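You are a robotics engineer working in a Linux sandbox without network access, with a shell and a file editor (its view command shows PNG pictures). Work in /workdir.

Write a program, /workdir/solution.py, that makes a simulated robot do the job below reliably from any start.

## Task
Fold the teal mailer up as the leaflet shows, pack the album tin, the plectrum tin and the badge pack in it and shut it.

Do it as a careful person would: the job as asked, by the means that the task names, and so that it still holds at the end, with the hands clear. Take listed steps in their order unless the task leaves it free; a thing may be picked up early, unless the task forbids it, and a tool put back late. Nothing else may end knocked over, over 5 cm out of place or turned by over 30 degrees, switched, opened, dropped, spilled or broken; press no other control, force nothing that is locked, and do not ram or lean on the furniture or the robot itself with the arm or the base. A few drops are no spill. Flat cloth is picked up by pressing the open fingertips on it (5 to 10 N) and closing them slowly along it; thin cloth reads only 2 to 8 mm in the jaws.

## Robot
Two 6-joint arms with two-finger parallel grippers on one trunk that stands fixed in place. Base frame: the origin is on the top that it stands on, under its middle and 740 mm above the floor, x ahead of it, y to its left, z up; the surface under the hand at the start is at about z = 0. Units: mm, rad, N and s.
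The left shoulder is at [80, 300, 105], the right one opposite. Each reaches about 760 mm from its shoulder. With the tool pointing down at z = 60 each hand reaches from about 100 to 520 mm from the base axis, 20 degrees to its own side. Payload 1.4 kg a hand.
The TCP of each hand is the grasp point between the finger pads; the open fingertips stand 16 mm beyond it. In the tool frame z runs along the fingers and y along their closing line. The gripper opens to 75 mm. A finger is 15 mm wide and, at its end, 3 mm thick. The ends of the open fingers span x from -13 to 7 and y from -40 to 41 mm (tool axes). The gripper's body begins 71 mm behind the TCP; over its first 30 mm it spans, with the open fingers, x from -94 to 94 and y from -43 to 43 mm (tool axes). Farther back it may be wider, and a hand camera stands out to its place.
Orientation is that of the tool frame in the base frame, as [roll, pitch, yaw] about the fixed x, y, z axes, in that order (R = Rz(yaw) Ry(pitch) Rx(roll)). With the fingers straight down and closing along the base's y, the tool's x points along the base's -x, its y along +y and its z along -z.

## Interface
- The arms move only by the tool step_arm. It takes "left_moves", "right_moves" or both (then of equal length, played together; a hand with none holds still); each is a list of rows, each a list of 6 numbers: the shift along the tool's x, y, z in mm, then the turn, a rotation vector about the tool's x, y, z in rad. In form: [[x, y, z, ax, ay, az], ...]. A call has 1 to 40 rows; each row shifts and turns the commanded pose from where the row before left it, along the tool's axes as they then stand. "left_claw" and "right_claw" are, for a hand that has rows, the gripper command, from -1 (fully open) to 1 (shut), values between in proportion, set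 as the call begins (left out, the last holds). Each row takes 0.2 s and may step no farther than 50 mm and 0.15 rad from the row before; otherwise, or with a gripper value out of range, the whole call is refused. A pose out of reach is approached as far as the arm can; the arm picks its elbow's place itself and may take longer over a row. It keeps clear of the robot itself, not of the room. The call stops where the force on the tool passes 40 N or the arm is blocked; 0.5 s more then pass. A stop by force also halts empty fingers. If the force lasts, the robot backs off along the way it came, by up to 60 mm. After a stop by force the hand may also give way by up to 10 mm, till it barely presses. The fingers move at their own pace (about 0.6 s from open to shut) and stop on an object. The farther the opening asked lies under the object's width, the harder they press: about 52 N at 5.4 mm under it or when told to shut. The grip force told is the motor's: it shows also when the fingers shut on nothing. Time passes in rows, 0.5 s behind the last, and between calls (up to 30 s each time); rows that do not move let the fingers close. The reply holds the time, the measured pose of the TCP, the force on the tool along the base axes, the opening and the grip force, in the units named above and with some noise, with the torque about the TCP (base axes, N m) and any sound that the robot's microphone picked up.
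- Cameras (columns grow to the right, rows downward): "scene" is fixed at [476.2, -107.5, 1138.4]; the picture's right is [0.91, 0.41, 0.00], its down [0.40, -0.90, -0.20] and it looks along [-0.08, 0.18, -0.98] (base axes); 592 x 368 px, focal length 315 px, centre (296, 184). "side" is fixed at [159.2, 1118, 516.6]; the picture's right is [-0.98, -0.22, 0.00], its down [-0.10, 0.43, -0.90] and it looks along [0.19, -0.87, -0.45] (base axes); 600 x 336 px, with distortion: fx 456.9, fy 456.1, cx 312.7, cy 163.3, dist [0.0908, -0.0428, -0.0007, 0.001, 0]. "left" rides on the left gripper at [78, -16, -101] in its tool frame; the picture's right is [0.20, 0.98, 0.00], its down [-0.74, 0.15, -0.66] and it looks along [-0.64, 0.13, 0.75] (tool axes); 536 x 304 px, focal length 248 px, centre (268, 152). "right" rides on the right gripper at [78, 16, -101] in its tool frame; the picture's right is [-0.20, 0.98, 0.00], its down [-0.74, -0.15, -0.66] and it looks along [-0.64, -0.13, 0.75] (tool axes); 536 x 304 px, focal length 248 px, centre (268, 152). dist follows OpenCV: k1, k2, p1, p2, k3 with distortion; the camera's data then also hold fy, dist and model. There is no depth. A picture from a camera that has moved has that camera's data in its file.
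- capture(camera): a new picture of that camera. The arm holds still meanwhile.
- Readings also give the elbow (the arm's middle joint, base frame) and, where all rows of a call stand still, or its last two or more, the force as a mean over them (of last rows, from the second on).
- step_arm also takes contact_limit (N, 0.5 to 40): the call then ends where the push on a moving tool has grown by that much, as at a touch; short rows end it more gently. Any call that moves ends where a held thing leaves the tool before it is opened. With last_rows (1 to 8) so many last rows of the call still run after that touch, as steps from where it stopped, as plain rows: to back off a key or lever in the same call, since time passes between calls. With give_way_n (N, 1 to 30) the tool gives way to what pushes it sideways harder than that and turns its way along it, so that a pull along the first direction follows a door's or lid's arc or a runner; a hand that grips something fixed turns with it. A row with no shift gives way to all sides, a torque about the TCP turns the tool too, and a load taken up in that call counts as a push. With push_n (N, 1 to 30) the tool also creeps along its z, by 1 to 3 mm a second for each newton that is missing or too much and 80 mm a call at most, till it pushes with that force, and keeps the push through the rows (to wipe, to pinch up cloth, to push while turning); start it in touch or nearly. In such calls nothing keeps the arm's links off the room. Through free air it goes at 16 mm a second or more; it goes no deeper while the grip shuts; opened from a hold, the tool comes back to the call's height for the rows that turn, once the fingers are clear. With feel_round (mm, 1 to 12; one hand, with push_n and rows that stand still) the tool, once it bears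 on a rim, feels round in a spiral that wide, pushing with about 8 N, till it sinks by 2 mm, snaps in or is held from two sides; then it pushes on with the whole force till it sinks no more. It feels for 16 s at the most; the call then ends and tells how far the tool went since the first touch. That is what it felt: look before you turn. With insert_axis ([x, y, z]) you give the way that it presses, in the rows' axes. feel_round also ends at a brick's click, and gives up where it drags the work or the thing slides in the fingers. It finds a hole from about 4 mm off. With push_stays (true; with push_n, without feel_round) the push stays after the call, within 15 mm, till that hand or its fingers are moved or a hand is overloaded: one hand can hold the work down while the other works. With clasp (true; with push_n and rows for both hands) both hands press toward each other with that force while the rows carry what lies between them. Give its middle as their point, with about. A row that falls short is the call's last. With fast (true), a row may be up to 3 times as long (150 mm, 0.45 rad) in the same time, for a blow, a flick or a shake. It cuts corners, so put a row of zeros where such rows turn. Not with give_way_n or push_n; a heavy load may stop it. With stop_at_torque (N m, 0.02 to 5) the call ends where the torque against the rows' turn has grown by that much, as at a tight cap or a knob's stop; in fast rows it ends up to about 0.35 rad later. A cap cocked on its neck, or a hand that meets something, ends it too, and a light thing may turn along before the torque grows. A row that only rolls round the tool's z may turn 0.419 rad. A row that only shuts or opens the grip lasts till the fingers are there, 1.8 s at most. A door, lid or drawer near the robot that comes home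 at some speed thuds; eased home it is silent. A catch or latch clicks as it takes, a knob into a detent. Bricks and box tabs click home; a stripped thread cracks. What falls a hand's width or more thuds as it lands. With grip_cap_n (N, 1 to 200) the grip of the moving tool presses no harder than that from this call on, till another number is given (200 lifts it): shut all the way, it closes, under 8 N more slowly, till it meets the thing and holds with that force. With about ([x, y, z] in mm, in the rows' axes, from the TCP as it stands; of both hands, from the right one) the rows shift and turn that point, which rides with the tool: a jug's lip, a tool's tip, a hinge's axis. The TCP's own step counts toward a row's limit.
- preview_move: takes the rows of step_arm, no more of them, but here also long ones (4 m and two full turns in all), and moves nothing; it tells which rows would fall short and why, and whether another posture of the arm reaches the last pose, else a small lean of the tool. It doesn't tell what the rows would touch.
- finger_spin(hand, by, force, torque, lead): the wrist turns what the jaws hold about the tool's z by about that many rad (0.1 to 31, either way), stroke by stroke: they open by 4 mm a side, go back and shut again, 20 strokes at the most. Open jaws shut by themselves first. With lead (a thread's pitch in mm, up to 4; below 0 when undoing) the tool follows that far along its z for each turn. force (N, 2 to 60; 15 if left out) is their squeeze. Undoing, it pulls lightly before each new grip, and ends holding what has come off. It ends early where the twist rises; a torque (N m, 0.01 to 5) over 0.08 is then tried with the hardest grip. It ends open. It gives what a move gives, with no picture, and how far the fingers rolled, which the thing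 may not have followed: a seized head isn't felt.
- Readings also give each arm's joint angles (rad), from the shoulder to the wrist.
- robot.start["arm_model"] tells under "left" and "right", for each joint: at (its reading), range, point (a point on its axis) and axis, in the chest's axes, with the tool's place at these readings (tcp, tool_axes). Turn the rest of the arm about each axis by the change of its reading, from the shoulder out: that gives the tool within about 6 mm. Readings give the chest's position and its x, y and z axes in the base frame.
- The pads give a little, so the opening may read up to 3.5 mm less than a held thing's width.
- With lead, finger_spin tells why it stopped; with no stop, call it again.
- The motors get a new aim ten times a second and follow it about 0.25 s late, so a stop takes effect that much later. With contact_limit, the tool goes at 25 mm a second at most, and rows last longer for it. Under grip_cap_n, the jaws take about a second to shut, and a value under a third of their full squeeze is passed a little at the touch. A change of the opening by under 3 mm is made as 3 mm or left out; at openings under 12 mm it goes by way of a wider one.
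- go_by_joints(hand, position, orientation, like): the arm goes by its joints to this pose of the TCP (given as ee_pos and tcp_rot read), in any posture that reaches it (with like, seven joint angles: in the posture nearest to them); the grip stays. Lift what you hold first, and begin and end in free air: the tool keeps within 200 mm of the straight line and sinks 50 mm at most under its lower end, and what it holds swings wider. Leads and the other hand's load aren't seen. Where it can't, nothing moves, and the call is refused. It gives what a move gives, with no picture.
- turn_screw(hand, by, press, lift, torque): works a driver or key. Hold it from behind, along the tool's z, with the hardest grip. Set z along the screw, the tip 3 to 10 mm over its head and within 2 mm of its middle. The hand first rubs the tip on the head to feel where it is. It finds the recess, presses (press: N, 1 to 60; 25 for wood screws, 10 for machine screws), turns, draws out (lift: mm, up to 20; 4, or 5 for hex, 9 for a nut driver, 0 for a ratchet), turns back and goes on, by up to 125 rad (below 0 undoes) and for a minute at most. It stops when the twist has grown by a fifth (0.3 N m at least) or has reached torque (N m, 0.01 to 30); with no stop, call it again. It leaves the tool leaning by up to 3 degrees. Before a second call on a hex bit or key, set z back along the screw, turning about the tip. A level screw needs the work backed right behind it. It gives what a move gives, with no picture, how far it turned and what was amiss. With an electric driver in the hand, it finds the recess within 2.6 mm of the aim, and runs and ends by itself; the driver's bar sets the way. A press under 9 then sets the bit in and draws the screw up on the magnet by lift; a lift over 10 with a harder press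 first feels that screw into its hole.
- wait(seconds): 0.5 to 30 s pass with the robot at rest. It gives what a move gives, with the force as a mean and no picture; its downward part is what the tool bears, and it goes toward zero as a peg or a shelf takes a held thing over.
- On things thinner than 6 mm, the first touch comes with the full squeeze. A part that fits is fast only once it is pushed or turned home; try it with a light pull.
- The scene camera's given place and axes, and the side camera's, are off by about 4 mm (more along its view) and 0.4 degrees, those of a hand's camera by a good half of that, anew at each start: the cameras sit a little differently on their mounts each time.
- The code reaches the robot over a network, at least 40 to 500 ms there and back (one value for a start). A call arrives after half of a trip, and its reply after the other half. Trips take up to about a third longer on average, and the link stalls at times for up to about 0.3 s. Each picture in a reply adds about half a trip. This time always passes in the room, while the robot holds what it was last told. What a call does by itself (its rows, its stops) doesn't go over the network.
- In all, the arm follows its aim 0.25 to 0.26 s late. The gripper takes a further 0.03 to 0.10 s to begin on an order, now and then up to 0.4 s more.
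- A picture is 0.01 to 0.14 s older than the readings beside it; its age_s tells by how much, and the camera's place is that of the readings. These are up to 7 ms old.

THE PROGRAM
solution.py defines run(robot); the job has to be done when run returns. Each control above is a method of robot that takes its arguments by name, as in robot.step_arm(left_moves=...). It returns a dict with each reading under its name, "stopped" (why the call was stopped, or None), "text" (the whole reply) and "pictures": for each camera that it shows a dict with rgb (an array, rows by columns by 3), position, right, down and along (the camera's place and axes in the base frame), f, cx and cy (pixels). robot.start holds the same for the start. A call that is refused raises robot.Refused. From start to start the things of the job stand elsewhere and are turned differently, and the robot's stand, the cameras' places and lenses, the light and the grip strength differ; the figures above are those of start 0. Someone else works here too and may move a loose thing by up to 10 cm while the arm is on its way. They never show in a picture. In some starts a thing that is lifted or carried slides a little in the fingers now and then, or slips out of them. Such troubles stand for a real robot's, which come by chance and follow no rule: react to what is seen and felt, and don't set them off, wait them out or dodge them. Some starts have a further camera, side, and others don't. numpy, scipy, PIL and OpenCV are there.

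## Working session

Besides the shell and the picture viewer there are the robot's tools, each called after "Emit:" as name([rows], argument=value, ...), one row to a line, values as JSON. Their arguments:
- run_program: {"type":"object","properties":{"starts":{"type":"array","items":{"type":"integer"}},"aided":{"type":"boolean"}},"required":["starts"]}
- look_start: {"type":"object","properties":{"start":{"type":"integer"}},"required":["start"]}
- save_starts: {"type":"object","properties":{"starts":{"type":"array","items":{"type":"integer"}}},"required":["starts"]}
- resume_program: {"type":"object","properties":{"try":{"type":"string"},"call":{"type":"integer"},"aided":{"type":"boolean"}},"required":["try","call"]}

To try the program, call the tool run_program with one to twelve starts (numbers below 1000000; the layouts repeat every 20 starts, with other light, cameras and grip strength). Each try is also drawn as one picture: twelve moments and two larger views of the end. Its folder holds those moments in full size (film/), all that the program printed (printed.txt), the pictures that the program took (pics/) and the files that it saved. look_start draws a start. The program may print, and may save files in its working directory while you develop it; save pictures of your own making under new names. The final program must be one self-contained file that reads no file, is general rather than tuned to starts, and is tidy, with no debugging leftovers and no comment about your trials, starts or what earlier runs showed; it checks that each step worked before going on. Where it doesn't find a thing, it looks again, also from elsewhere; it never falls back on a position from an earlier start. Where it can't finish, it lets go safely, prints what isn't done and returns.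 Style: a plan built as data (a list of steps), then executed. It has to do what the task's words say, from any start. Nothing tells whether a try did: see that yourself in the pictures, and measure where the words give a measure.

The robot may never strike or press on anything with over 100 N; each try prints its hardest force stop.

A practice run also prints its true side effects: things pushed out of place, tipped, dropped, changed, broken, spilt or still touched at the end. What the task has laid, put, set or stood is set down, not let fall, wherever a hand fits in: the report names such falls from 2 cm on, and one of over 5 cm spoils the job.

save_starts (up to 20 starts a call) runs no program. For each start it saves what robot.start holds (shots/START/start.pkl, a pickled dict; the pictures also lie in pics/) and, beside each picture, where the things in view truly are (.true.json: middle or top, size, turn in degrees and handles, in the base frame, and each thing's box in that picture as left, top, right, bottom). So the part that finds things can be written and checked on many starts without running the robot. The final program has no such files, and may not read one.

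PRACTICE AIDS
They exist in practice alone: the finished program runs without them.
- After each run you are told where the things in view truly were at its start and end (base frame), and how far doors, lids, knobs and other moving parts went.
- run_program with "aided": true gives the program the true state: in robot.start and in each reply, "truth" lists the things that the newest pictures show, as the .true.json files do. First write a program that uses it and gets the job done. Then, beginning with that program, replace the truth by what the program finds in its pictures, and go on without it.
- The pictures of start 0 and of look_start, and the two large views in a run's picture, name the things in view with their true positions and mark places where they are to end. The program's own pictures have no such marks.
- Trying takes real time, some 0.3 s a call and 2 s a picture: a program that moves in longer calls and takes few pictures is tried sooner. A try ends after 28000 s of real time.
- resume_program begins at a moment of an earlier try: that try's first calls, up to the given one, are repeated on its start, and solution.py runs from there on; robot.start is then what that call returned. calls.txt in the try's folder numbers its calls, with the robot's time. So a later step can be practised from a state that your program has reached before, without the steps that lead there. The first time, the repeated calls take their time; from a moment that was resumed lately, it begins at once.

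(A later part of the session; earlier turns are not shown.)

```bash
cd /workdir; cat src/f_steps.py
```

```text
# ---------------------------------------------------------------- getting ready

HUB = vec(0, 52, 0)            # the middle of the flat mailer, in its own frame
ROW = -420                     # the things wait in a row so far to the right
# Grasps as (lean of the hand, shift along the thing), the best first; the last keeps the hand clear of the lid.
ANY_GRASP = list(itertools.product((15, 25, 3, -10), (0, -14, 14)))
PACKING_GRASP = [(25, -14)]
TCP = np.zeros(3)


def require(condition, complaint):
    if not condition:
        raise Trouble(complaint)


def find_mailer(rig):
    for hand in HANDS:
        rig.go_home(hand)
    for out in (None, 215, 330):
        for hand in HANDS if out else ():
            rig.travel(hand, Aim(vec(out, -560 * SIDE[hand], 130), upright(180 - 55 * SIDE[hand], 15)))
        view = rig.picture('scene')
        rig.belief.search(view, 260, 180)
        if rig.belief.absorb([view], None):
            rig.items = {name: item for name in KINDS if (item := spot(view, name))}
            return
    raise Trouble('the mailer is not to be seen')


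def calibrate(rig, pictures):
    """Each hand pictures the flat mailer from several sides, which shows how its readings are off."""
    for hand in HANDS:
        fitted = 0
        for _ in range(pictures):
            origin, R = rig.frame()
            rig.vantage(hand, origin + R @ HUB + (*rig.dice.uniform(-90, 90, 2), 0), Belief.PARTS[hand], 45)
            rig.belief.loosen(0)
            fitted += rig.belief.absorb([rig.picture(hand)], None) or rig.glance(hand)
        rig.go_home(hand)
        require(fitted >= pictures - 1, f'the {hand} camera does not make out the mailer')


def survey(rig):
    """Looks for the table's far edge, where a wall may begin, unless the scene camera has shown it."""
    for y in (-250, -120):
        if rig.far is None:
            rig.travel('right', Aim(vec(440, y, 190), upright(180, 40)))
            rig.bound(rig.picture('right'))
    rig.far = rig.far or SHORT_TABLE


# ---------------------------------------------------------------- handling the three things

def in_box(rig, item):
    return rig.angle('front') > 60 and (np.abs(rig.local(item.centre)[:2]) < (80, 50)).all()


def stack_height(rig):
    return CARD + THICK * len(rig.packed)


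def sight(rig, view, name):
    """Notes where the view shows a thing: on the table, or fallen into the box."""
    item = spot(view, name)
    if item and in_box(rig, item):
        item = spot(view, name, stack_height(rig))
    if item:
        rig.items[name] = item
    return item


def locate(rig, name):
    """Finds a thing: from above, else with the right hand's camera from one place after another."""
    for place in (None, (230, -400, 180), (400, -400, 180), (400, -180, 180), (250, -180, 180), (250, -230, -100),
                  (300, 0, 200)):
        if place:
            x, y, bearing = place
            tall = max(abs(rig.angle('back')), abs(rig.angle('front'))) > 20
            rig.travel('right', Aim(vec(x, min(y, -260) if tall else y, 130), upright(bearing, 10)), OPEN)
        for camera in ('right', 'scene') if place else ('scene',):
            if item := sight(rig, rig.picture(camera), name):
                return item
    raise Trouble(f'the {name} is not to be seen')


def raised(aim, height):
    return aim._replace(place=aim.place + height * Z)


def hovering(aim):
    """Drawn back from a grasp along the fingers, to where the hand's camera has all of the thing in view."""
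    return aim._replace(place=aim.place + 8 * aim.axes[:, 0] + 88 * aim.axes[:, 2] / aim.axes[2, 2])


def best_grasp(rig, item, styles):
    """The grasp across the thing that is best reached and leaves most room: (worth, aim, opening)."""
    opening, grasps = min(item.kind.width + 20, OPEN), []
    clearance, arm = rig.room('right', opening, without=item.name, table=False), rig.belief.arm('right')
    for camera, (lean, shift) in itertools.product((item.yaw, item.yaw + 180), styles):
        aim = Aim(item.centre + rz(camera) @ vec(-shift - lean / 5, 0, -4), upright(camera, lean))
        q, miss = arm.posture(aim.place, aim.axes, TIP)
        above, miss_above = arm.solve(hovering(aim).place, aim.axes, q, point=TIP)
        worth = min(clearance(q), clearance(above), 6) + 60 * min(arm.margin(q), arm.margin(above), .15)
        worth -= miss + miss_above + abs(lean - styles[0][0]) / 15 + abs(shift - styles[0][1]) / 8
        grasps.append((worth, aim, opening))
    return max(grasps, key=lambda grasp: grasp[0])


def draw_near(rig, item):
    """Hooks the fingertips behind a thing that lies out of reach and draws it toward the arm."""
    base = rig.hands['right'].arm.base
    way = unit((item.centre - base) * (1, 1, 0))
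    behind_it = ((item.corners() - base) @ way).max() + 22
    bearing = np.degrees(np.arctan2(way[1], way[0]))
    axes = leaning(way, np.clip((behind_it - 440) / 4.7, 15, 46), bearing + 90)
    rig.travel('right', Aim(base + way * behind_it + 50 * Z, axes), 0)
    rig.move('right', [Aim(base + way * far + height * Z, axes) for far, height in (
        (behind_it, 4), (behind_it - 130, 4), (behind_it - 110, 60))])


def take_aim(rig, name, styles):
    """Brings the open hand over a thing on the table, and looks at it closely. Returns the grasp and its opening."""
    hand, item = rig.hands['right'], locate(rig, name)
    for count in range(6):
        worth, aim, _ = best_grasp(rig, item, styles)
        if worth < 2 and apart(item.centre, hand.arm.base) > 400:
            draw_near(rig, item)
            item = locate(rig, name)
            continue
        rig.travel('right', hovering(aim), OPEN)
        view = rig.picture('right')
        seen = {each: sight(rig, view, each) for each in KINDS if each not in rig.packed}
        item = seen[name] or (item if count % 2 or in_box(rig, item) else locate(rig, name))
        _, aim, opening = best_grasp(rig, item, styles)
        axes = rig.belief.arm('right').pose(hand.q)[1]
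        if apart(rig.tip('right'), hovering(aim).place) < 30 and np.linalg.norm(rotvec(axes.T @ aim.axes)) < .35:
            return aim, opening
    raise Trouble(f'the {name} does not stay put')


def holds(rig, name):
    return -6 < rig.width('right') - KINDS[name].width < 3


def pick(rig, name, styles):
    """Takes a thing up. Returns where it lay."""
    hand = rig.hands['right']
    for _ in range(3):
        aim, opening = take_aim(rig, name, styles)
        rig.move('right', [raised(aim, 40), aim], opening=opening)
        if rig.tip('right')[2] < aim.place[2] + 6:
            rig.grip('right', 0)
            if holds(rig, name):
                break
            rig.grip('right', opening)
        rig.move('right', [raised(aim, 70)])
    else:
        raise Trouble(f'the {name} does not get between the fingers')
    item, (p, R) = rig.items.pop(name), rig.belief.arm('right').pose(hand.read_joints(rig.readings))
    centre, axes = (item.centre - p) @ R * (1, 0, 1), R.T @ rz(np.degrees(np.arctan2(aim.axes[1, 0], aim.axes[0, 0])))
    balls = [(*(centre + axes @ (x * (item.kind.length - 16), y * (item.kind.width - 16), 0)), 10)
             for x in np.linspace(-.5, .5, 5) for y in (-.5, 0, .5)]
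    hand.item, hand.opening = Held(name, centre, axes, np.array(balls)), item.kind.width
    rig.move('right', [raised(aim, 42)])
    return item


def still_held(rig):
    name = rig.hands['right'].item.name
    if not holds(rig, name):
        raise Slip(f'the {name} slipped out of the fingers')


def set_down(rig, aims, slack=12):
    """Lowers the held thing through the aims. Lets go if it gets down to within slack, and tells whether it did."""
    held = rig.hands['right'].item
    still_held(rig)
    rig.move('right', aims, step=12)
    still_held(rig)
    if rig.tip('right', held.centre)[2] < aims[-1].place[2] + slack:
        rig.grip('right', KINDS[held.name].width + 12)
        rig.hands['right'].item = None
    return not rig.hands['right'].item


def free_place(rig, kind, blocked):
    """The far end of the row, or else where the row leaves such a thing and the fingers most room."""
    view = rig.picture('scene')
    for name in list(rig.items):
        sight(rig, view, name)
    others = Solids([item.slab() for item in rig.items.values()] + rig.fixtures)
    spread = [(x * kind.length, y * kind.width, 0) for x in np.linspace(-.5, .5, 9) for y in np.linspace(-.5, .5, 5)]
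    spread += [(x, side * (kind.width / 2 + 6), 0) for x in (-14, 0, 14) for side in (-1, 1)]

    def gap(place):
        return min(others.distance(place + spread).min(), 18, *(apart(place, each) / 5 for each in blocked))
    return max((vec(x, y, THICK / 2 + 1) for y in (ROW, ROW - 25, ROW + 20)
                for x in np.arange(min(490, rig.far - 120), 225, -10)), key=gap)


def put_in_row(rig):
    """Sets the held thing down in the row. If it touches too early in a second place too, it hangs low
    in the fingers and is down all the same."""
    held, blocked = rig.hands['right'].item, []
    for slack in (12, 32, 45):
        aim = Aim(free_place(rig, KINDS[held.name], blocked), rz(180) @ held.axes.T, held.centre)
        rig.travel('right', raised(aim, 26 + slack))
        if set_down(rig, [raised(aim, 12), aim], slack):
            rig.move('right', [raised(aim, 30), hovering(aim)], step=25)
            return sight(rig, rig.picture('right'), held.name) or locate(rig, held.name)
        rig.move('right', [raised(aim, 60)])
        blocked.append(aim.place)
    raise Trouble(f'the {held.name} does not get down to the table')


def clear_table(rig):
    """Lays the things in a row at the right, where the mailer won't sweep."""
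    for name in KINDS:
        if name not in rig.items:
            locate(rig, name)
    for _ in range(len(KINDS) + 3):
        astray = [item for item in rig.items.values() if item.centre[1] > ROW + 30]
        if not astray:
            return
        pick(rig, max(astray, key=lambda item: best_grasp(rig, item, ANY_GRASP)[0]).name, ANY_GRASP)
        put_in_row(rig)
    raise Trouble('the things are still in the way')


def pack(rig, name):
    """Sets a thing down on those that are in the box already, toward the back: the tuck flap needs the front.
    One that lies where the hand cannot take it as packing needs is first laid back in the row."""
    if name in rig.packed:
        return
    rig.inspect('right', slip=1)
    item = locate(rig, name)
    if best_grasp(rig, item, PACKING_GRASP)[0] < 2 and not in_box(rig, item):
        pick(rig, name, ANY_GRASP)
        put_in_row(rig)
    item = pick(rig, name, PACKING_GRASP)
    held, height = rig.hands['right'].item, stack_height(rig) + THICK / 2

    def over(y, z):
        return (0, y, z), rz(-90) @ held.axes.T, held.centre
    if not in_box(rig, item):
        rig.approach('right', None, *over(-22, 120))
    way = (-2, 95), (3, 70), (5, height + 14), (9, height + 3), (13, height + 1), (13, height)
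    if not set_down(rig, [rig.at(*over(y, z)) for y, z in way]):
        raise Slip(f'the {name} does not get down into the box')
    rig.packed.append(name)
    rig.move('right', [rig.at(*over(y, z)) for y, z in ((11, 70), (4, 95), (-26, 120))])


# ---------------------------------------------------------------- sliding the flat mailer

# Pairs of places on the flat mailer's outline for two fingertips, each as (x, y, and the way out of it), after
# how unsure the hold is: inner corners cage the mailer, plain edges hold it by friction.
PAIRS = [(0, (148, 59, 1, 1), (-148, -59, -1, -1)), (0, (81, 241, .8, .6), (-148, -59, -1, -1)),
         (60, (50, 313, 0, 1), (50, -131.5, 0, -1)), (60, (249, 10, 1, 0), (-249, 10, -1, 0)),
         (100, (81, 241, .8, .6), (-50, -131.5, 0, -1)), (100, (148, -59, 1, -1), (-50, 313, 0, 1)),
         (110, (81, 241, .8, .6), (50, -131.5, 0, -1))]
CLASPS = [(doubt, [(vec(s * x, y, 0), unit([s * out_x, out_y, 0])) for x, y, out_x, out_y in pair[::order]])
          for doubt, *pair in PAIRS for s in (1, -1) for order in (1, -1)]


def workplace(rig):
    """Where the middle of the flat mailer can turn clear of the trunk, the leaflet and the wall."""
    return vec(min(342, rig.far - 250), -55, 0)


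def course(rig, point, turn):
    """The way of a point of the mailer as it goes to the workplace with this turn.
    Where the trunk is in the way, it goes ahead first and sideways later."""
    origin, R = rig.frame()
    hub, goal, card = origin + R @ HUB, workplace(rig), Solids(rig.belief.mailer().slabs)
    shares = np.linspace(0, 1, max(3, int(abs(turn) / 5), int(apart(hub, goal) / 12)) + 1)
    shifts = max(((goal - hub) * shares[:, None] ** (1, lag, 1) for lag in (1, 2, 3, 5)),
                 key=lambda shifts: min(card.distance(-shifts).min(), 50))
    return hub + shifts + [rz(turn * share) @ R @ (point - HUB) for share in shares]


def attitude(rig, hand, way, pushing):
    """How awkward it is to push along a way on the table, and the hand's axes for it. The hand leans out when far,
    and so that the fingers' slanted side does not ride up on the card; if need be it turns its camera aside."""
    arm, clearance = rig.belief.arm(hand), rig.room(hand, 0, table=False)
    reach, middle = apart(way, arm.base), unit((way[len(way) // 2] - arm.base) * (1, 1, 0))
    lean = min(14 + 13 * middle @ unit(pushing[len(way) // 2]), np.interp(reach.min(), [160, 280], [2, 27]))
    best = np.inf, None
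    for aside in (0, 35, -35, 70, -70):
        cost = abs(aside) / 7 + max(reach.max() - 450, 0) / 2
        if cost < best[0]:
            camera = np.degrees(np.arctan2(middle[1], middle[0])) + 180 + SIDE[hand] * aside
            axes = leaning(middle, max(lean, (reach.max() - 395) / 4.5), camera)
            found = [arm.posture(place, axes, TIP) for place in way[[0, len(way) // 2, -1]]]
            cost += max(10 * miss + np.interp(clearance(q), [-2, 4, 14], [500, 100, 0])
                        + 500 * max(.2 - arm.margin(q), 0) for q, miss in found)
            best = min(best, (cost, axes), key=lambda choice: choice[0])
    return best


def plan_stroke(rig, turns, failed):
    """The clasp, the turn and the hands' axes that gain most for the least strain. It counts against a clasp
    if the mailer has to go a way that neither finger can push it."""
    best, shift = (np.inf, None), rig.local(workplace(rig)) - HUB
    for turn, (doubt, clasp) in itertools.product(sorted(turns, key=abs, reverse=True), CLASPS):
        ways = [course(rig, corner + 20 * out, turn) for corner, out in clasp]
        cost, axes = doubt - abs(turn) + 2 * max(110 - (ways[0] - ways[1])[:, 1].min(), 0), {}
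        cost += 40 * sum(each is clasp for each in failed)
        cost += np.abs(shift) @ np.all([out * shift >= 0 for _, out in clasp], 0)
        for hand, way, other in zip(HANDS, ways, ways[::-1]):
            if cost < min(best[0], 400):
                strain, axes[hand] = attitude(rig, hand, way, other - way)
                cost += strain
        if cost < min(best[0], 400):
< truncated lines 317-544 >
...  rig.inspect(OTHER[hand], also={'front': (55, 100), 'back': (60, 105)})


def turn_box(rig, slack=1):
    """Turns the box so that its front is toward the robot and a hand can work at each side, clear of the leaflet."""
    goal = vec(320, np.interp(rig.far, [600, 680], [-42, -20]), 0)
    for _ in range(4):
        yaw = wrap(rig.belief.mean[5])
        if abs(yaw + 90) < 3 + 2 * slack and apart(rig.frame()[0], goal) < 12 * slack:
            return
        if yaw > -40:
            pinch_front(rig, 'right', -20, 180, 10)
            carry(rig, 'right', vec(320, -30, 0), -55)
        else:
            hold_front(rig, 'right')
            carry(rig, 'right', goal, -90)
    raise Trouble('the box does not turn with the hand')


# ---------------------------------------------------------------- ears and side walls

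# Fingertip paths at the right side (x, y, z, down, back, roll); they are mirrored for the left.
EAR_PATHS = {
    'back ear': ([(185, 115, 65, 40, 12, -20), (122, 105, 26, 40, 12, -20), (133, 52, 24, 40, 12, -20),
                  (120, 29, 24, 40, 12, -20), (95, 22, 27, 40, 24, -20), (73, 33, 29, 40, 36, -20),
                  (62, 47, 28, 40, 36, -20), (58, 57, 26, 40, 36, -20), (56, 64, 25, 40, 36, -20)],
                 [(62, 25, 45, 40, 36, -20), (80, 10, 95, 40, 30, -20), (150, 0, 110, 40, 20, -20)]),
    'front ear': ([(160, -112, 70, 40, -15, 80), (122, -102, 40, 40, -15, 80), (133, -54, 36, 40, -15, 80),
                   (120, -31, 36, 40, -15, 80), (95, -22, 37, 40, -15, 80), (73, -28, 37, 40, -15, 80),
                   (62, -41, 36, 40, -24, 80), (58, -52, 36, 40, -24, 80), (56, -60, 36, 40, -24, 80)],
                  [(62, -25, 50, 40, -20, 80), (80, -10, 100, 40, -15, 80), (150, 0, 110, 40, -15, 80)])}
LATCHED = {'outer': 90, 'top': 80, 'inner': 99, 'front ear': 90, 'back ear': 90}      # a finished side's creases


def sweep_finger(rig, hand, path):
    there, back = ([((SIDE[hand] * x, y, z), inward(hand, *angles)) for x, y, z, *angles in leg] for leg in path)
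    rig.approach(hand, 0, *there[0])
    rig.move(hand, [rig.at(*pose) for pose in there], step=12, rest=1)
    rig.move(hand, [rig.at(*pose) for pose in back])


def fold_ear(rig, hand, ear):
    """Sweeps an ear round until it lies against its own wall; it springs back to about a right angle."""
    crease = f'{hand} {ear}'
    for _ in range(3):
        if rig.angle(crease) < 72:
            hold_front(rig, OTHER[hand])
            sweep_finger(rig, hand, EAR_PATHS[ear])
            rig.belief.expect({crease: 83})
            rig.inspect(hand, {crease: (-50, 110)}, also={'back': (55, 105)})
    require(rig.angle(crease) >= 72, f'the {crease} does not stay in')


def square_up(rig, hand):
    """Sets front and back wall just short of upright: the side wall has to pass over their ears, but between
    the two of them and in front of the wing."""
    holder, best = OTHER[hand], 86.5
    hold_front(rig, holder)
    for _ in range(6):
        rig.inspect(hand, {'front': (60, 100), 'back': (55, 105)})
        if abs(rig.angle('front') - best) > 2.5:
            swing(rig, holder, (0, -59, 1.5), X, rig.angle('front') - best)
            rig.belief.expect({'front': best})
        elif abs(rig.angle('back') - best) > 2.7:
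            nudge_back(rig, hand, best)
        else:
            return


def nudge_back(rig, hand, angle):
    """Tilts the back wall to this angle by pushing on the wing, from behind or from the front."""
    def on_wing(back):
        R, t = rig.belief.mailer().folded({'back': back}).frames[hand + ' wing']
        return rig.local(R @ (SIDE[hand] * 128, 198, 0) + t)[1:]
    (y0, z0), (y1, z1) = on_wing(rig.angle('back')), on_wing(angle)
    way, slant0, slant1 = (1, 20, 10) if angle > rig.angle('back') else (-1, 35, 35)
    there = [(x, y0 + 26 * way, z0, 35, slant0, 0) for x in (190, 130)] + [(128, y1 + 6 * way, z1, 35, slant1, 0)]
    sweep_finger(rig, hand, (there, [(x, y1 + 34 * way, z1, 35, slant1, 0) for x in (128, 200)]))
    rig.belief.expect({'back': angle})


def roll_wall(rig, hand):
    """Raises a side wall and rolls it over the ears and down inside, with the open hand astride it."""
    side, holder = SIDE[hand], OTHER[hand]

    def pose(x, z, tilt, opening=0, forward=10, push=(0, 0)):
        """For the outer fingertip."""
        axes = ry(side * tilt) @ upright(-90, forward)
        return (side * x, -12, z), axes, (0, side * opening / 2, 16), (side * push[0], 0, push[1])

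    def go(poses, step=12, **options):
        rig.move(hand, [rig.at(*each) for each in poses], step, **options)

    def under(angle):
        return 98.3 + 128 * cs(angle)[0] + 4 * cs(angle)[1], 1.5 + 128 * cs(angle)[1] - 4 * cs(angle)[0]

    def over(angle):
        return 95 - 52 * cs(angle)[1] + 4 * cs(angle)[0], 74.5 + 52 * cs(angle)[0] + 4 * cs(angle)[1]
    rig.approach(hand, 0, *pose(275, 45, 55))
    go([pose(272, 12, 55)])
    swing(rig, holder, (-side * 98, 0, 0), Y, -side * 7)
    go([pose(228, 12, 55), pose(*under(12), 55)])
    swing(rig, holder, (-side * 98, 0, 0), Y, side * 7)
    go([pose(*under(angle), 55) for angle in (22, 35)])
    go([pose(*under(35), 55, OPEN)], opening=OPEN)
    go([pose(*under(angle), 45, OPEN) for angle in (50, 65, 80, 90, 98)], 14)
    go([pose(*over(angle), tilt, OPEN, 28, -2 * np.array(cs(angle)))
        for angle, tilt in ((30, 38), (50, 28), (70, 18), (90, 8))])
    go([pose(x, z, 0, OPEN, 28, (1, -3)) for x, z in ((44, 65), (45, 52), (49, 38), (56, 25))], 10)


def latch(rig, hand):
    """Pinches the rolled wall flat, then draws it down with a light grip until both tabs click into the floor.
    By turns, the grip is eased under a steady push, and the push is raised under a fresh, light grip."""
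    def go(z, force=0, step=10, **options):
        rig.move(hand, [rig.at((SIDE[hand] * 95, -12, z), upright(-90, 28), push=-force * Z)], step, **options)
    own = rig.hands[hand]
    own.clicks, own.pinch = 0, 'side wall'
    for count in range(6):
        go(32, opening=0, cap=35 if count else 200, rest=4)
        if count % 2:
            rig.grip(hand, 15)
            rig.grip(hand, 0, cap=8, rows=6)
        for force, cap in ((16, 8), (24, 8), (28, 8)) if count % 2 else ((22, 30), (22, 20), (22, 13), (22, 8)):
            if own.clicks < 2 and rig.tip(hand)[2] > 12:
                go(27, force, 5, cap=cap, rest=2, lead=False)
        place, axes = rig.belief.arm(hand).pose(own.read_joints(rig.readings))
        rig.move(hand, [Aim(place + 3 * Z, axes, TCP)], step=10)
        if own.clicks >= 2:
            break
        rig.grip(hand, 15)
        go(32)
    rig.grip(hand, 38, rows=4)
    own.pinch = None
    go(105, step=20)


def fold_side(rig, hand):
    if rig.hands[hand].clicks < 2:
        turn_box(rig, 2)
        for ear in EAR_PATHS:
            fold_ear(rig, hand, ear)
        square_up(rig, hand)
        roll_wall(rig, hand)
        latch(rig, hand)
    latched = {f'{hand} {crease}': angle for crease, angle in LATCHED.items()}
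    rig.belief.expect(latched, 1)
    if rig.hands[hand].clicks < 2:
        rig.inspect(hand, also={f'{hand} outer': (0, 100), f'{hand} top': (0, 95), f'{hand} inner': (0, 105)})
        raise Trouble(f'the tabs of the {hand} wall did not click')
    rig.belief.fast += latched
    rig.inspect(hand)
    let_go(rig, OTHER[hand])


# ---------------------------------------------------------------- the lid

HANDLE = (-58, 61, 130), inward('left', 15, 0, 90)      # where the left hand pinches the upright lid and its wing
BOX_TOP = 76


def lid_crease(rig):
    back = rig.angle('back')
    return vec(0, 60.5 + 72.8 * cs(back)[0], 1.5 + 72.8 * cs(back)[1])


def lid_lean(rig):
    return rig.angle('lid') + rig.angle('back') - 90


def on_lid(rig, lean, place, axes, point=TIP, push=TCP):
    """An aim given for the lid standing upright, as it is when the lid leans that far forward."""
    return rig.at(lid_crease(rig) + rx(lean) @ (vec(*place) - (0, 60.5, 74.3)), rx(lean) @ axes, point, push)


def fold_left_wing(rig):
    """Folds the left wing flat on the lid with the open hand, and keeps the two pinched as a handle."""
    turn_box(rig, 2)
    hold_front(rig, 'right')
    (_, _, z), axes = HANDLE
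    finger = (0, -OPEN / 2 * np.sign(axes[1, 1]), 16)

    def at_wing(angle, radius=48):
        return rig.at((-87 - radius * cs(angle)[0], 64 - radius * cs(angle)[1], z), axes, finger)
    rig.approach('left', OPEN, (-178, 95, z), inward('left', 28, 15, 90), finger)
    rig.move('left', [at_wing(-28, 52)] + [at_wing(angle) for angle in (0, 20, 45, 70, 90, 110, 125, 135)], step=14)
    rig.move('left', [on_lid(rig, 0, *HANDLE)], step=30, opening=0, rest=4)
    if not 3.5 < rig.width('left') < 9:
        rig.grip('left', OPEN)
        raise Trouble('the lid and its wing are not between the fingers')
    rig.hands['left'].pinch = 'wing'
    rig.belief.expect({'left wing': 172, 'lid': 90 - rig.angle('back')})
    let_go(rig, 'right')


def fold_right_wing(rig):
    """Pushes the right wing in and holds it there while the left hand lowers the lid far enough to catch it."""
    def at_wing(angle, lean=0, radius=46):
        place = (87 + radius * cs(angle)[0] + 4 * cs(angle)[1], 64 - radius * cs(angle)[1] + 4 * cs(angle)[0], 134)
        return on_lid(rig, lean, place, rx(-lean) @ inward('right', 30, np.interp(angle, [-25, 90], [0, 15]), 70))

    def handle(lean):
        return on_lid(rig, lean, *HANDLE)
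    if lid_lean(rig) > 10:
        tilt_lid(rig, 0, {'left': TCP})
    rig.approach('right', 0, (178, 92, 134), inward('right', 30, 15, 70))
    rig.move('right', [at_wing(-28, 0, 52)] + [at_wing(angle) for angle in (0, 20, 45, 70, 90, 112)], step=14)
    leans = range(5, 41, 5)
    rig.move_both({'left': [handle(lean) for lean in leans], 'right': [at_wing(112, lean) for lean in leans]}, step=25)
    last = at_wing(112, 40)
    away = last._replace(place=last.place + rig.frame()[1] @ (70, -10, 25))
    rig.move_both({'left': [handle(45)], 'right': [away]}, step=20)
    rig.belief.expect({'right wing': 90, 'lid': 135 - rig.angle('back')})
    rig.inspect('right', {'lid': (20, 65)}, also={'tuck': (-5, 100), 'right wing': (-10, 115)})
    require(rig.angle('right wing') > 75, 'the right wing is not inside the box')


def tilt_lid(rig, lean, pushes):
    """Turns the hands that hold the lid about its crease, each with its push."""
    pivot, tracks = rig.at(lid_crease(rig), np.eye(3)), {}
    turns = [turned(pivot.axes @ X * np.radians(angle)) for angle in np.linspace(0, lean - lid_lean(rig), 6)[1:]]
    for hand, push in pushes.items():
        place, axes = rig.belief.arm(hand).pose(rig.hands[hand].q)
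        aims = [Aim(pivot.place + T @ (place - pivot.place), T @ axes, TCP, push) for T in turns]
        tracks[hand] = rig.track(hand, aims, 30)
    rig.play(tracks, rest=1)
    rig.belief.expect({'lid': lean + 90 - rig.angle('back')})


def bend_tuck(rig, narrowest):
    """Bends the tuck flap under with one finger of the right hand, and then squeezes it toward the lid."""
    R, lean = rig.frame()[1], lid_lean(rig)
    finger = vec(0, -OPEN / 2 * np.sign(upright(0)[1, 1]), 16)

    def on_tuck(bend, radius):
        c, s = cs(bend)
        return on_lid(rig, lean, (25, 60.5 - radius * s + 2 * c, 189.3 + radius * c + 2 * s), np.eye(3)).place

    def pushing(bend, force):
        slope = lean + bend
        axes = rx(np.interp(slope, [50, 125], [15, 0])) @ upright(0, np.interp(slope, [50, 125], [45, 35]))
        return Aim(on_tuck(bend, 54), R @ axes, finger, R @ vec(0, -cs(slope)[0], -cs(slope)[1]) * force)

    def astride(bend):
        low, high = on_tuck(bend, 48), on_lid(rig, lean, (25, 62.5, 141.3), np.eye(3)).place
        _, y, z = (high - low) @ R
        return Aim((low + high) / 2, R @ rx(np.degrees(np.arctan2(z, y))) @ upright(0, 35), TIP, -3 * Z)
    rig.travel('right', rig.at((25, -48, 222), rx(15) @ upright(0, 48), finger), OPEN)
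    rig.move('right', [pushing(-5, 0)] + [pushing(bend, 4.5) for bend in (10, 30, 50, 65, 82)], step=14)
    for bend, opening in zip((90, 100, 110, 120, 128), np.linspace(71, narrowest, 5)):
        rig.move('right', [astride(bend)], 8, opening=opening, rest=1)


def tuck_in(rig):
    """Both hands lower the lid, the right one with the tuck flap bent under. It lets the flap spring out
    when its edge is behind the front wall but still above the packed things."""
    require(rig.hands['left'].pinch == 'wing', 'the left hand has lost the lid')
    for narrowest in (39, 35, 31, 31):
        if lid_lean(rig) > 50:
            tilt_lid(rig, 43, {'left': TCP})
            rig.inspect('right', {'lid': (20, 65)}, also={'tuck': (20, 115)})
        bend_tuck(rig, narrowest)
        tilt_lid(rig, 63, {'left': TCP, 'right': -3 * Z})
        place, axes = rig.belief.arm('right').pose(rig.hands['right'].q)
        rig.move('right', [Aim(place + 5 * Z, axes, TCP)], opening=62, rest=3)
        rig.move('right', [Aim(place + rig.frame()[1] @ (32, -14, 52), axes @ ry(19), TCP)], step=20)
        tilt_lid(rig, 67, {'left': TCP})
        rig.belief.expect({'tuck': 105})
        rig.inspect('right', {'lid': (40, 72)}, 10, also={'tuck': (20, 120)})
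        if lid_lean(rig) > 61 and rig.angle('tuck') > 84 and 'tuck' not in rig.belief.misfits():
            return
    raise Trouble('the tuck flap does not go in behind the front wall')


def shut_lid(rig):
    """The right hand takes the lid over from the left one, and presses it home: the finger feels how far it goes."""
    axes = inward('right', 52, 10, 90)

    def on_top(lean, force=0, above=0):
        return on_lid(rig, lean, (45, 62.5 + above, 162), rx(-lean) @ axes, TIP, -force * Z)
    for force in (16, 22, 27):
        lean = lid_lean(rig)
        rig.travel('right', on_top(lean, above=35), 0)
        rig.move('right', [on_top(lean + 2, 3)], step=10)
        if rig.hands['left'].pinch:
            R, (place, held) = rig.frame()[1] @ rx(lean), rig.belief.arm('left').pose(rig.hands['left'].q)
            rig.move('left', [Aim(place + R @ (0, 4, 0), held, TCP)], opening=24, rest=3)
            rig.move('left', [Aim(place + R @ (-58, 6, 0), turned(R @ Y * .2) @ held, TCP)])
            rig.hands['left'].pinch = None
            rig.belief.expect({'left wing': 100})
            rig.go_home('left')
        press = [on_top(*each) for each in ((max(lean, 78), 5), (88, 6), (90, 11), (90, force))]
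        rig.move('right', press, step=8, rest=1)
        home = rig.tip('right')[2] < BOX_TOP + 1
        rig.move('right', [on_top(90), on_top(90, above=35), rig.at((140, -20, 150), axes)], step=10)
        rig.belief.expect({'lid': 180 - rig.angle('back'), 'tuck': 89}, 3)
        rig.inspect('right', {'lid': (20, 95)})
        if home and lid_lean(rig) > 81 and 'lid' not in rig.belief.misfits():
            return
    raise Trouble('the lid does not stay shut')


def clear_hands(rig):
    for hand in HANDS:
        let_go(rig, hand)
        rig.go_home(hand)
```

```bash
cd /workdir; sed -n 315,546p src/f_steps.py
```

```text
                cost += strain
        if cost < min(best[0], 400):
            best = cost, (clasp, turn, axes)
    require(best[1], 'the hands cannot get at the mailer')
    return best[1]


def stroke(rig, clasp, turn, axes):
    """Cages the mailer between two fingertips that bear lightly on the table, and slides it."""
    (origin, R), hubs = rig.frame(), course(rig, HUB, turn)
    outside, inside = ({hand: course(rig, corner + gap * out, turn) for hand, (corner, out) in zip(HANDS, clasp)}
                       for gap in (24, 6))
    for hand in HANDS:
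        rig.travel(hand, Aim(outside[hand][0] + 35 * Z, axes[hand]), 0)
    rig.inspect('left', slip=1)
    if apart(rig.frame()[0], origin) > 8:
        return

    def both(aims, **options):
        rig.move_both({hand: [Aim(place, axes[hand], TIP, push) for place, push in aims(hand)] for hand in HANDS},
                      **options)

    def caging(hand, squeeze=4):
        """Places on the table, with the push that presses, squeezes and overcomes the tip's friction.
        A finger that squeezes away from its arm's base tends to rise, so it presses harder."""
        way, steps = inside[hand] + table[hand], np.diff(inside[hand], axis=0, prepend=inside[hand][:1])
        gaps, base = map(unit, inside[OTHER[hand]] - inside[hand]), rig.hands[hand].arm.base
        return [(place, squeeze * gap + 3 * step / max(np.linalg.norm(step), 4)
                 - (4 + 2.5 * max(gap @ unit(place - base), 0)) * Z) for place, gap, step in zip(way, gaps, steps)]
    with contextlib.suppress(Bump):
        both(lambda hand: [(outside[hand][0] - 4 * Z, TCP)], step=5)
    table = {hand: (rig.tip(hand)[2] - .5) * Z for hand in HANDS}
    with contextlib.suppress(Bump):
        both(lambda hand: [caging(hand, 0)[0], caging(hand)[0]], step=8)
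        both(lambda hand: caging(hand)[1:], step=40, rest=1)
    reached = {hand: apart(inside[hand], rig.tip(hand)).argmin() for hand in HANDS}
    both(lambda hand: [(outside[hand][reached[hand]] + table[hand] + height * Z, TCP) for height in (2, 50)], step=15)
    index = max(reached.values())
    turn *= index / (len(hubs) - 1)
    rig.belief.lay(hubs[index] - rz(turn) @ R @ HUB, rig.belief.mean[5] + turn, 10)
    rig.belief.search(rig.picture('scene'), 90, 36)
    rig.inspect('right')


def slide(rig):
    """Brings the flat mailer to the workplace, its lid to the left. After a stroke that gained little
    another clasp is preferred, and a rougher fit will do."""
    clasp, failed, before = None, [], np.inf
    for _ in range(14):
        origin, R = rig.frame()
        turn, way = wrap(-rig.belief.mean[5]), apart(origin + R @ HUB, workplace(rig))
        stuck, before = way + 3 * abs(turn) > before - 12, way + 3 * abs(turn)
        if abs(turn) < 6 + 2 * stuck and way < 16 + 8 * stuck:
            return
        failed = failed + [clasp] if way > 50 or stuck else []
        turns = {0} if way > 50 else {turn / np.ceil(max(abs(turn), 1) / most) for most in (62, 46, 31, 20)}
        clasp, turn, axes = plan_stroke(rig, turns, failed)
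        try:
            stroke(rig, clasp, turn, axes)
        except Trouble as trouble:
            print(f'Sliding the mailer: {trouble}.')
            recover(rig)
    raise Trouble('the mailer does not follow the fingers')


# ---------------------------------------------------------------- front and back wall

def let_go(rig, hand):
    """Lifts a hand off the card that it holds down or pinches."""
    own = rig.hands[hand]
    if own.pinch or own.load.any():
        place, axes = rig.belief.arm(hand).pose(own.q)
        track = rig.track(hand, [Aim(place + height * Z, axes, TCP) for height in (3, 60)], 15)
        rig.make_room(hand, track[-1][0], 49)
        if own.pinch:
            rig.grip(hand, 49)
        own.pinch = None
        rig.play({hand: track})


def hold_down(rig, hand, place, axes, force):
    let_go(rig, hand)
    rig.approach(hand, 0, (*place, 40), axes)
    rig.move(hand, [rig.at((*place, 5), axes), rig.at((*place, 3), axes, push=-force * Z)], step=10, lead=False)


def pry(rig, hand, crease, x, tilt):
    """Presses a fingertip on the edge of a flat flap and takes it up by friction, till its crease takes a set."""
    panel, force = PANELS[crease], 13
    hinge, away = panel.crease + x * X, panel.away
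    edge = hinge + away * panel.length

    def go(place, push=TCP, share=0, step=10):
        rig.move(hand, [rig.at(place, leaning(-away, tilt - 4 * share, 180), push=push)], step, lead=False)
    rig.approach(hand, 0, edge + 15 * away + 35 * Z, leaning(-away, tilt, 180))
    go(edge + 15 * away - 3 * Z, -5 * Z)
    table = rig.tip(hand)[2] * Z
    go(edge + 3 * away + table, -force * away - 6 * Z)
    go(edge + 3 * away + table + 3 * Z, -force * away + Z, step=3)
    for angle in (8, 14, 20, 26, 33, 42, 50):
        along, up = away * cs(angle)[0] + Z * cs(angle)[1], Z * cs(angle)[0] - away * cs(angle)[1]
        go(hinge + along * panel.length + 3 * away + table, up * (1.5 + .08 * angle) - force * along, angle / 40, 4)
        if apart(rig.local(rig.tip(hand)), hinge) < panel.length - 17:
            break
    height = rig.tip(hand)[2] + 3
    go(edge + 22 * away + height * Z, step=15)
    rig.belief.expect({crease: 12})
    rig.inspect(hand, {crease: (-2, 30)})


def start_crease(rig, hand, crease, x):
    for tilt in (-3, 2, -7, -3):
        if rig.angle(crease) < 8.5:
            pry(rig, hand, crease, x, tilt)
    require(rig.angle(crease) >= 8.5, f'the edge of the {crease} does not come up')


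def lift_tuck(rig):
    """Raises the far edge of the tuck flap a little, so that a finger can get under the lid."""
    if rig.angle('tuck') < 8.5:
        hold_down(rig, 'right', (0, 196), leaning(Y, 35, -170), 17)
        start_crease(rig, 'left', 'tuck', 0)
        let_go(rig, 'right')


def behind(rig, crease, x, axes, angle, radius, force):
    """The fingertip behind a wall that stands at this angle, pushing it on."""
    panel = PANELS[crease]
    along, up = panel.away * cs(angle)[0] + Z * cs(angle)[1], Z * cs(angle)[0] - panel.away * cs(angle)[1]
    return rig.at(panel.crease + x * X + 1.5 * Z + along * radius - 4 * up, axes, push=up * force)


def fold_front(rig):
    """Folds the front wall well past upright, since it springs back."""
    hold_down(rig, 'left', (-25, 28), leaning(-Y, 25, 170), 19)
    start_crease(rig, 'right', 'front', -25)
    axes = leaning(Y, 45, 180)
    for force in (19, 23, 26):
        rig.approach('right', 0, (-25, -155, 25), axes)
        rig.move('right', [rig.at((-25, -145, 4), axes), rig.at((-25, -119, 4), axes)], step=10)
        arc = [behind(rig, 'front', -25, axes, angle, 58, 4) for angle in (25, 40, 55, 70, 85, 100, 115, 130, 140)]
        rig.move('right', arc, lead=False)
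        press = [behind(rig, 'front', -25, axes, *each) for each in ((150, 58, 10), (160, 58, force))]
        rig.move('right', press, 6, lead=False)
        rig.move('right', [rig.at((-25, y, z), axes) for y, z in ((-30, 45), (-70, 75), (-125, 105))])
        rig.belief.expect({'front': 80})
        rig.inspect('right', {'front': (0, 105)}, also={f'{hand} front ear': (-55, 10) for hand in HANDS})
        if rig.angle('front') > 72:
            rig.go_home('right')
            return let_go(rig, 'left')
        start_crease(rig, 'right', 'front', -25)
    raise Trouble('the front wall does not stay up')


def fold_back(rig):
    """Carries lid and back wall over on one finger, and presses the crease till the wall stays upright.
    The finger goes in under the lid first and slides outward as it rises, so that only the wall's crease gives."""
    if rig.angle('back') < 8:
        lift_tuck(rig)
    x = np.interp(rig.frame()[0][0], [315, 345], [-18, -48])      # so that the right wrist clears the trunk
    hold_down(rig, 'right', (x - 112, 15), leaning(X, 25, -90), 18)
    axes = leaning(-Y, 50, 180)
    entry = rz(np.interp(rig.far, [590, 640], [14, 0])) @ axes      # so that the left wrist clears the leaflet

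    def push(steps, step):
        rig.move('left', [behind(rig, 'back', x, axes, *each) for each in steps], step, lead=False)
    for force in (27, 30, 32):
        if rig.angle('back') < 50:
            rig.approach('left', 0, (x, 340, 35), entry)
            rig.move('left', [rig.at((x, y, z), entry) for y, z in ((330, 4), (295, 4), (232, 9))], step=12)
            push([(angle, 170 + angle / 8, 1.3) for angle in (8, 16, 25, 35, 45, 55, 65, 80, 100)], 20)
            push([(angle, radius, 240 / radius) for angle, radius in ((95, 150), (92, 100), (90, 60))], 20)
        else:
            rig.approach('left', 0, (x, 150, 55), axes)
        push([(angle, 58, 4) for angle in (90, 105, 120, 130, 140)], 15)
        push([(150, 58, 12), (155, 58, 20), (150, 58, 8), (155, 58, 20), (158, 58, force - 4)], 8)
        push([(155, 58, 10), (160, 58, force - 4), (162, 58, force)], 8)
        rig.move('left', [rig.at((x, y, z), axes) for y, z in ((30, 42), (75, 62), (160, 85))])
        rig.belief.expect({'back': 90, 'left back ear': -25, 'right back ear': -25})
        ears = {f'{hand} back ear': (-55, 10) for hand in HANDS}
        rig.inspect('left', {'back': (0, 108)}, also={'lid': (-15, 100)} | ears)
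        if rig.angle('back') > 88:
            rig.go_home('left')
            return let_go(rig, 'right')
    raise Trouble('the back wall does not stay upright')


# ---------------------------------------------------------------- holding the box by its front wall

def pinch_front(rig, hand, x, camera, forward):
    let_go(rig, hand)

    def grasp(radius):
        angle = rig.angle('front')
        place = x, -59 - radius * cs(angle)[0], 1.5 + radius * cs(angle)[1]
        return place, rx(90 - angle) @ upright(camera, forward), TCP
    rig.approach(hand, 49, *grasp(118))
    rig.move(hand, [rig.at(*grasp(100)), rig.at(*grasp(58))])
    rig.grip(hand, 0)
    require(1 < rig.width(hand) < 8, 'the front wall is not between the fingers')
    rig.hands[hand].pinch = (x, camera)
    rig.belief.loosen(3)


def hold_front(rig, hand):
    """Has this hand, and only this one, hold the front wall at its own side."""
    let_go(rig, OTHER[hand])
    grasp = (55 * SIDE[hand], 90 - 90 * SIDE[hand])
    if rig.hands[hand].pinch != grasp:
        pinch_front(rig, hand, *grasp, 30)


def swing(rig, hand, point, axis, angle):
    """Turns the hand about an axis given in the mailer's frame."""
    place, axes = rig.belief.arm(hand).pose(rig.hands[hand].q)
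    pivot = rig.at(point, np.eye(3))
    turn = turned(pivot.axes @ axis * np.radians(angle))
    rig.move(hand, [Aim(pivot.place + turn @ (place - pivot.place), turn @ axes, TCP)], step=6, rest=1)


def carry(rig, hand, goal, yaw):
    """Drags the box by its front wall."""
    rig.go_home(OTHER[hand])
    (origin, _), turn = rig.frame(), wrap(yaw - rig.belief.mean[5])
    place, axes = rig.belief.arm(hand).pose(rig.hands[hand].q)
    aims = [Aim(origin + (goal - origin) * f + rz(turn * f) @ (place - origin) + 2 * Z, rz(turn * f) @ axes, TCP)
            for f in np.linspace(0, 1, max(2, int(abs(turn) / 6), int(apart(goal, origin) / 15)) + 1)]
    rig.move(hand, aims + [raised(aims[-1], -2)], step=30, rest=1)
    rig.belief.lay(goal, yaw, 6)
    rig.inspect(OTHER[hand], also={'front': (55, 100), 'back': (60, 105)})
```

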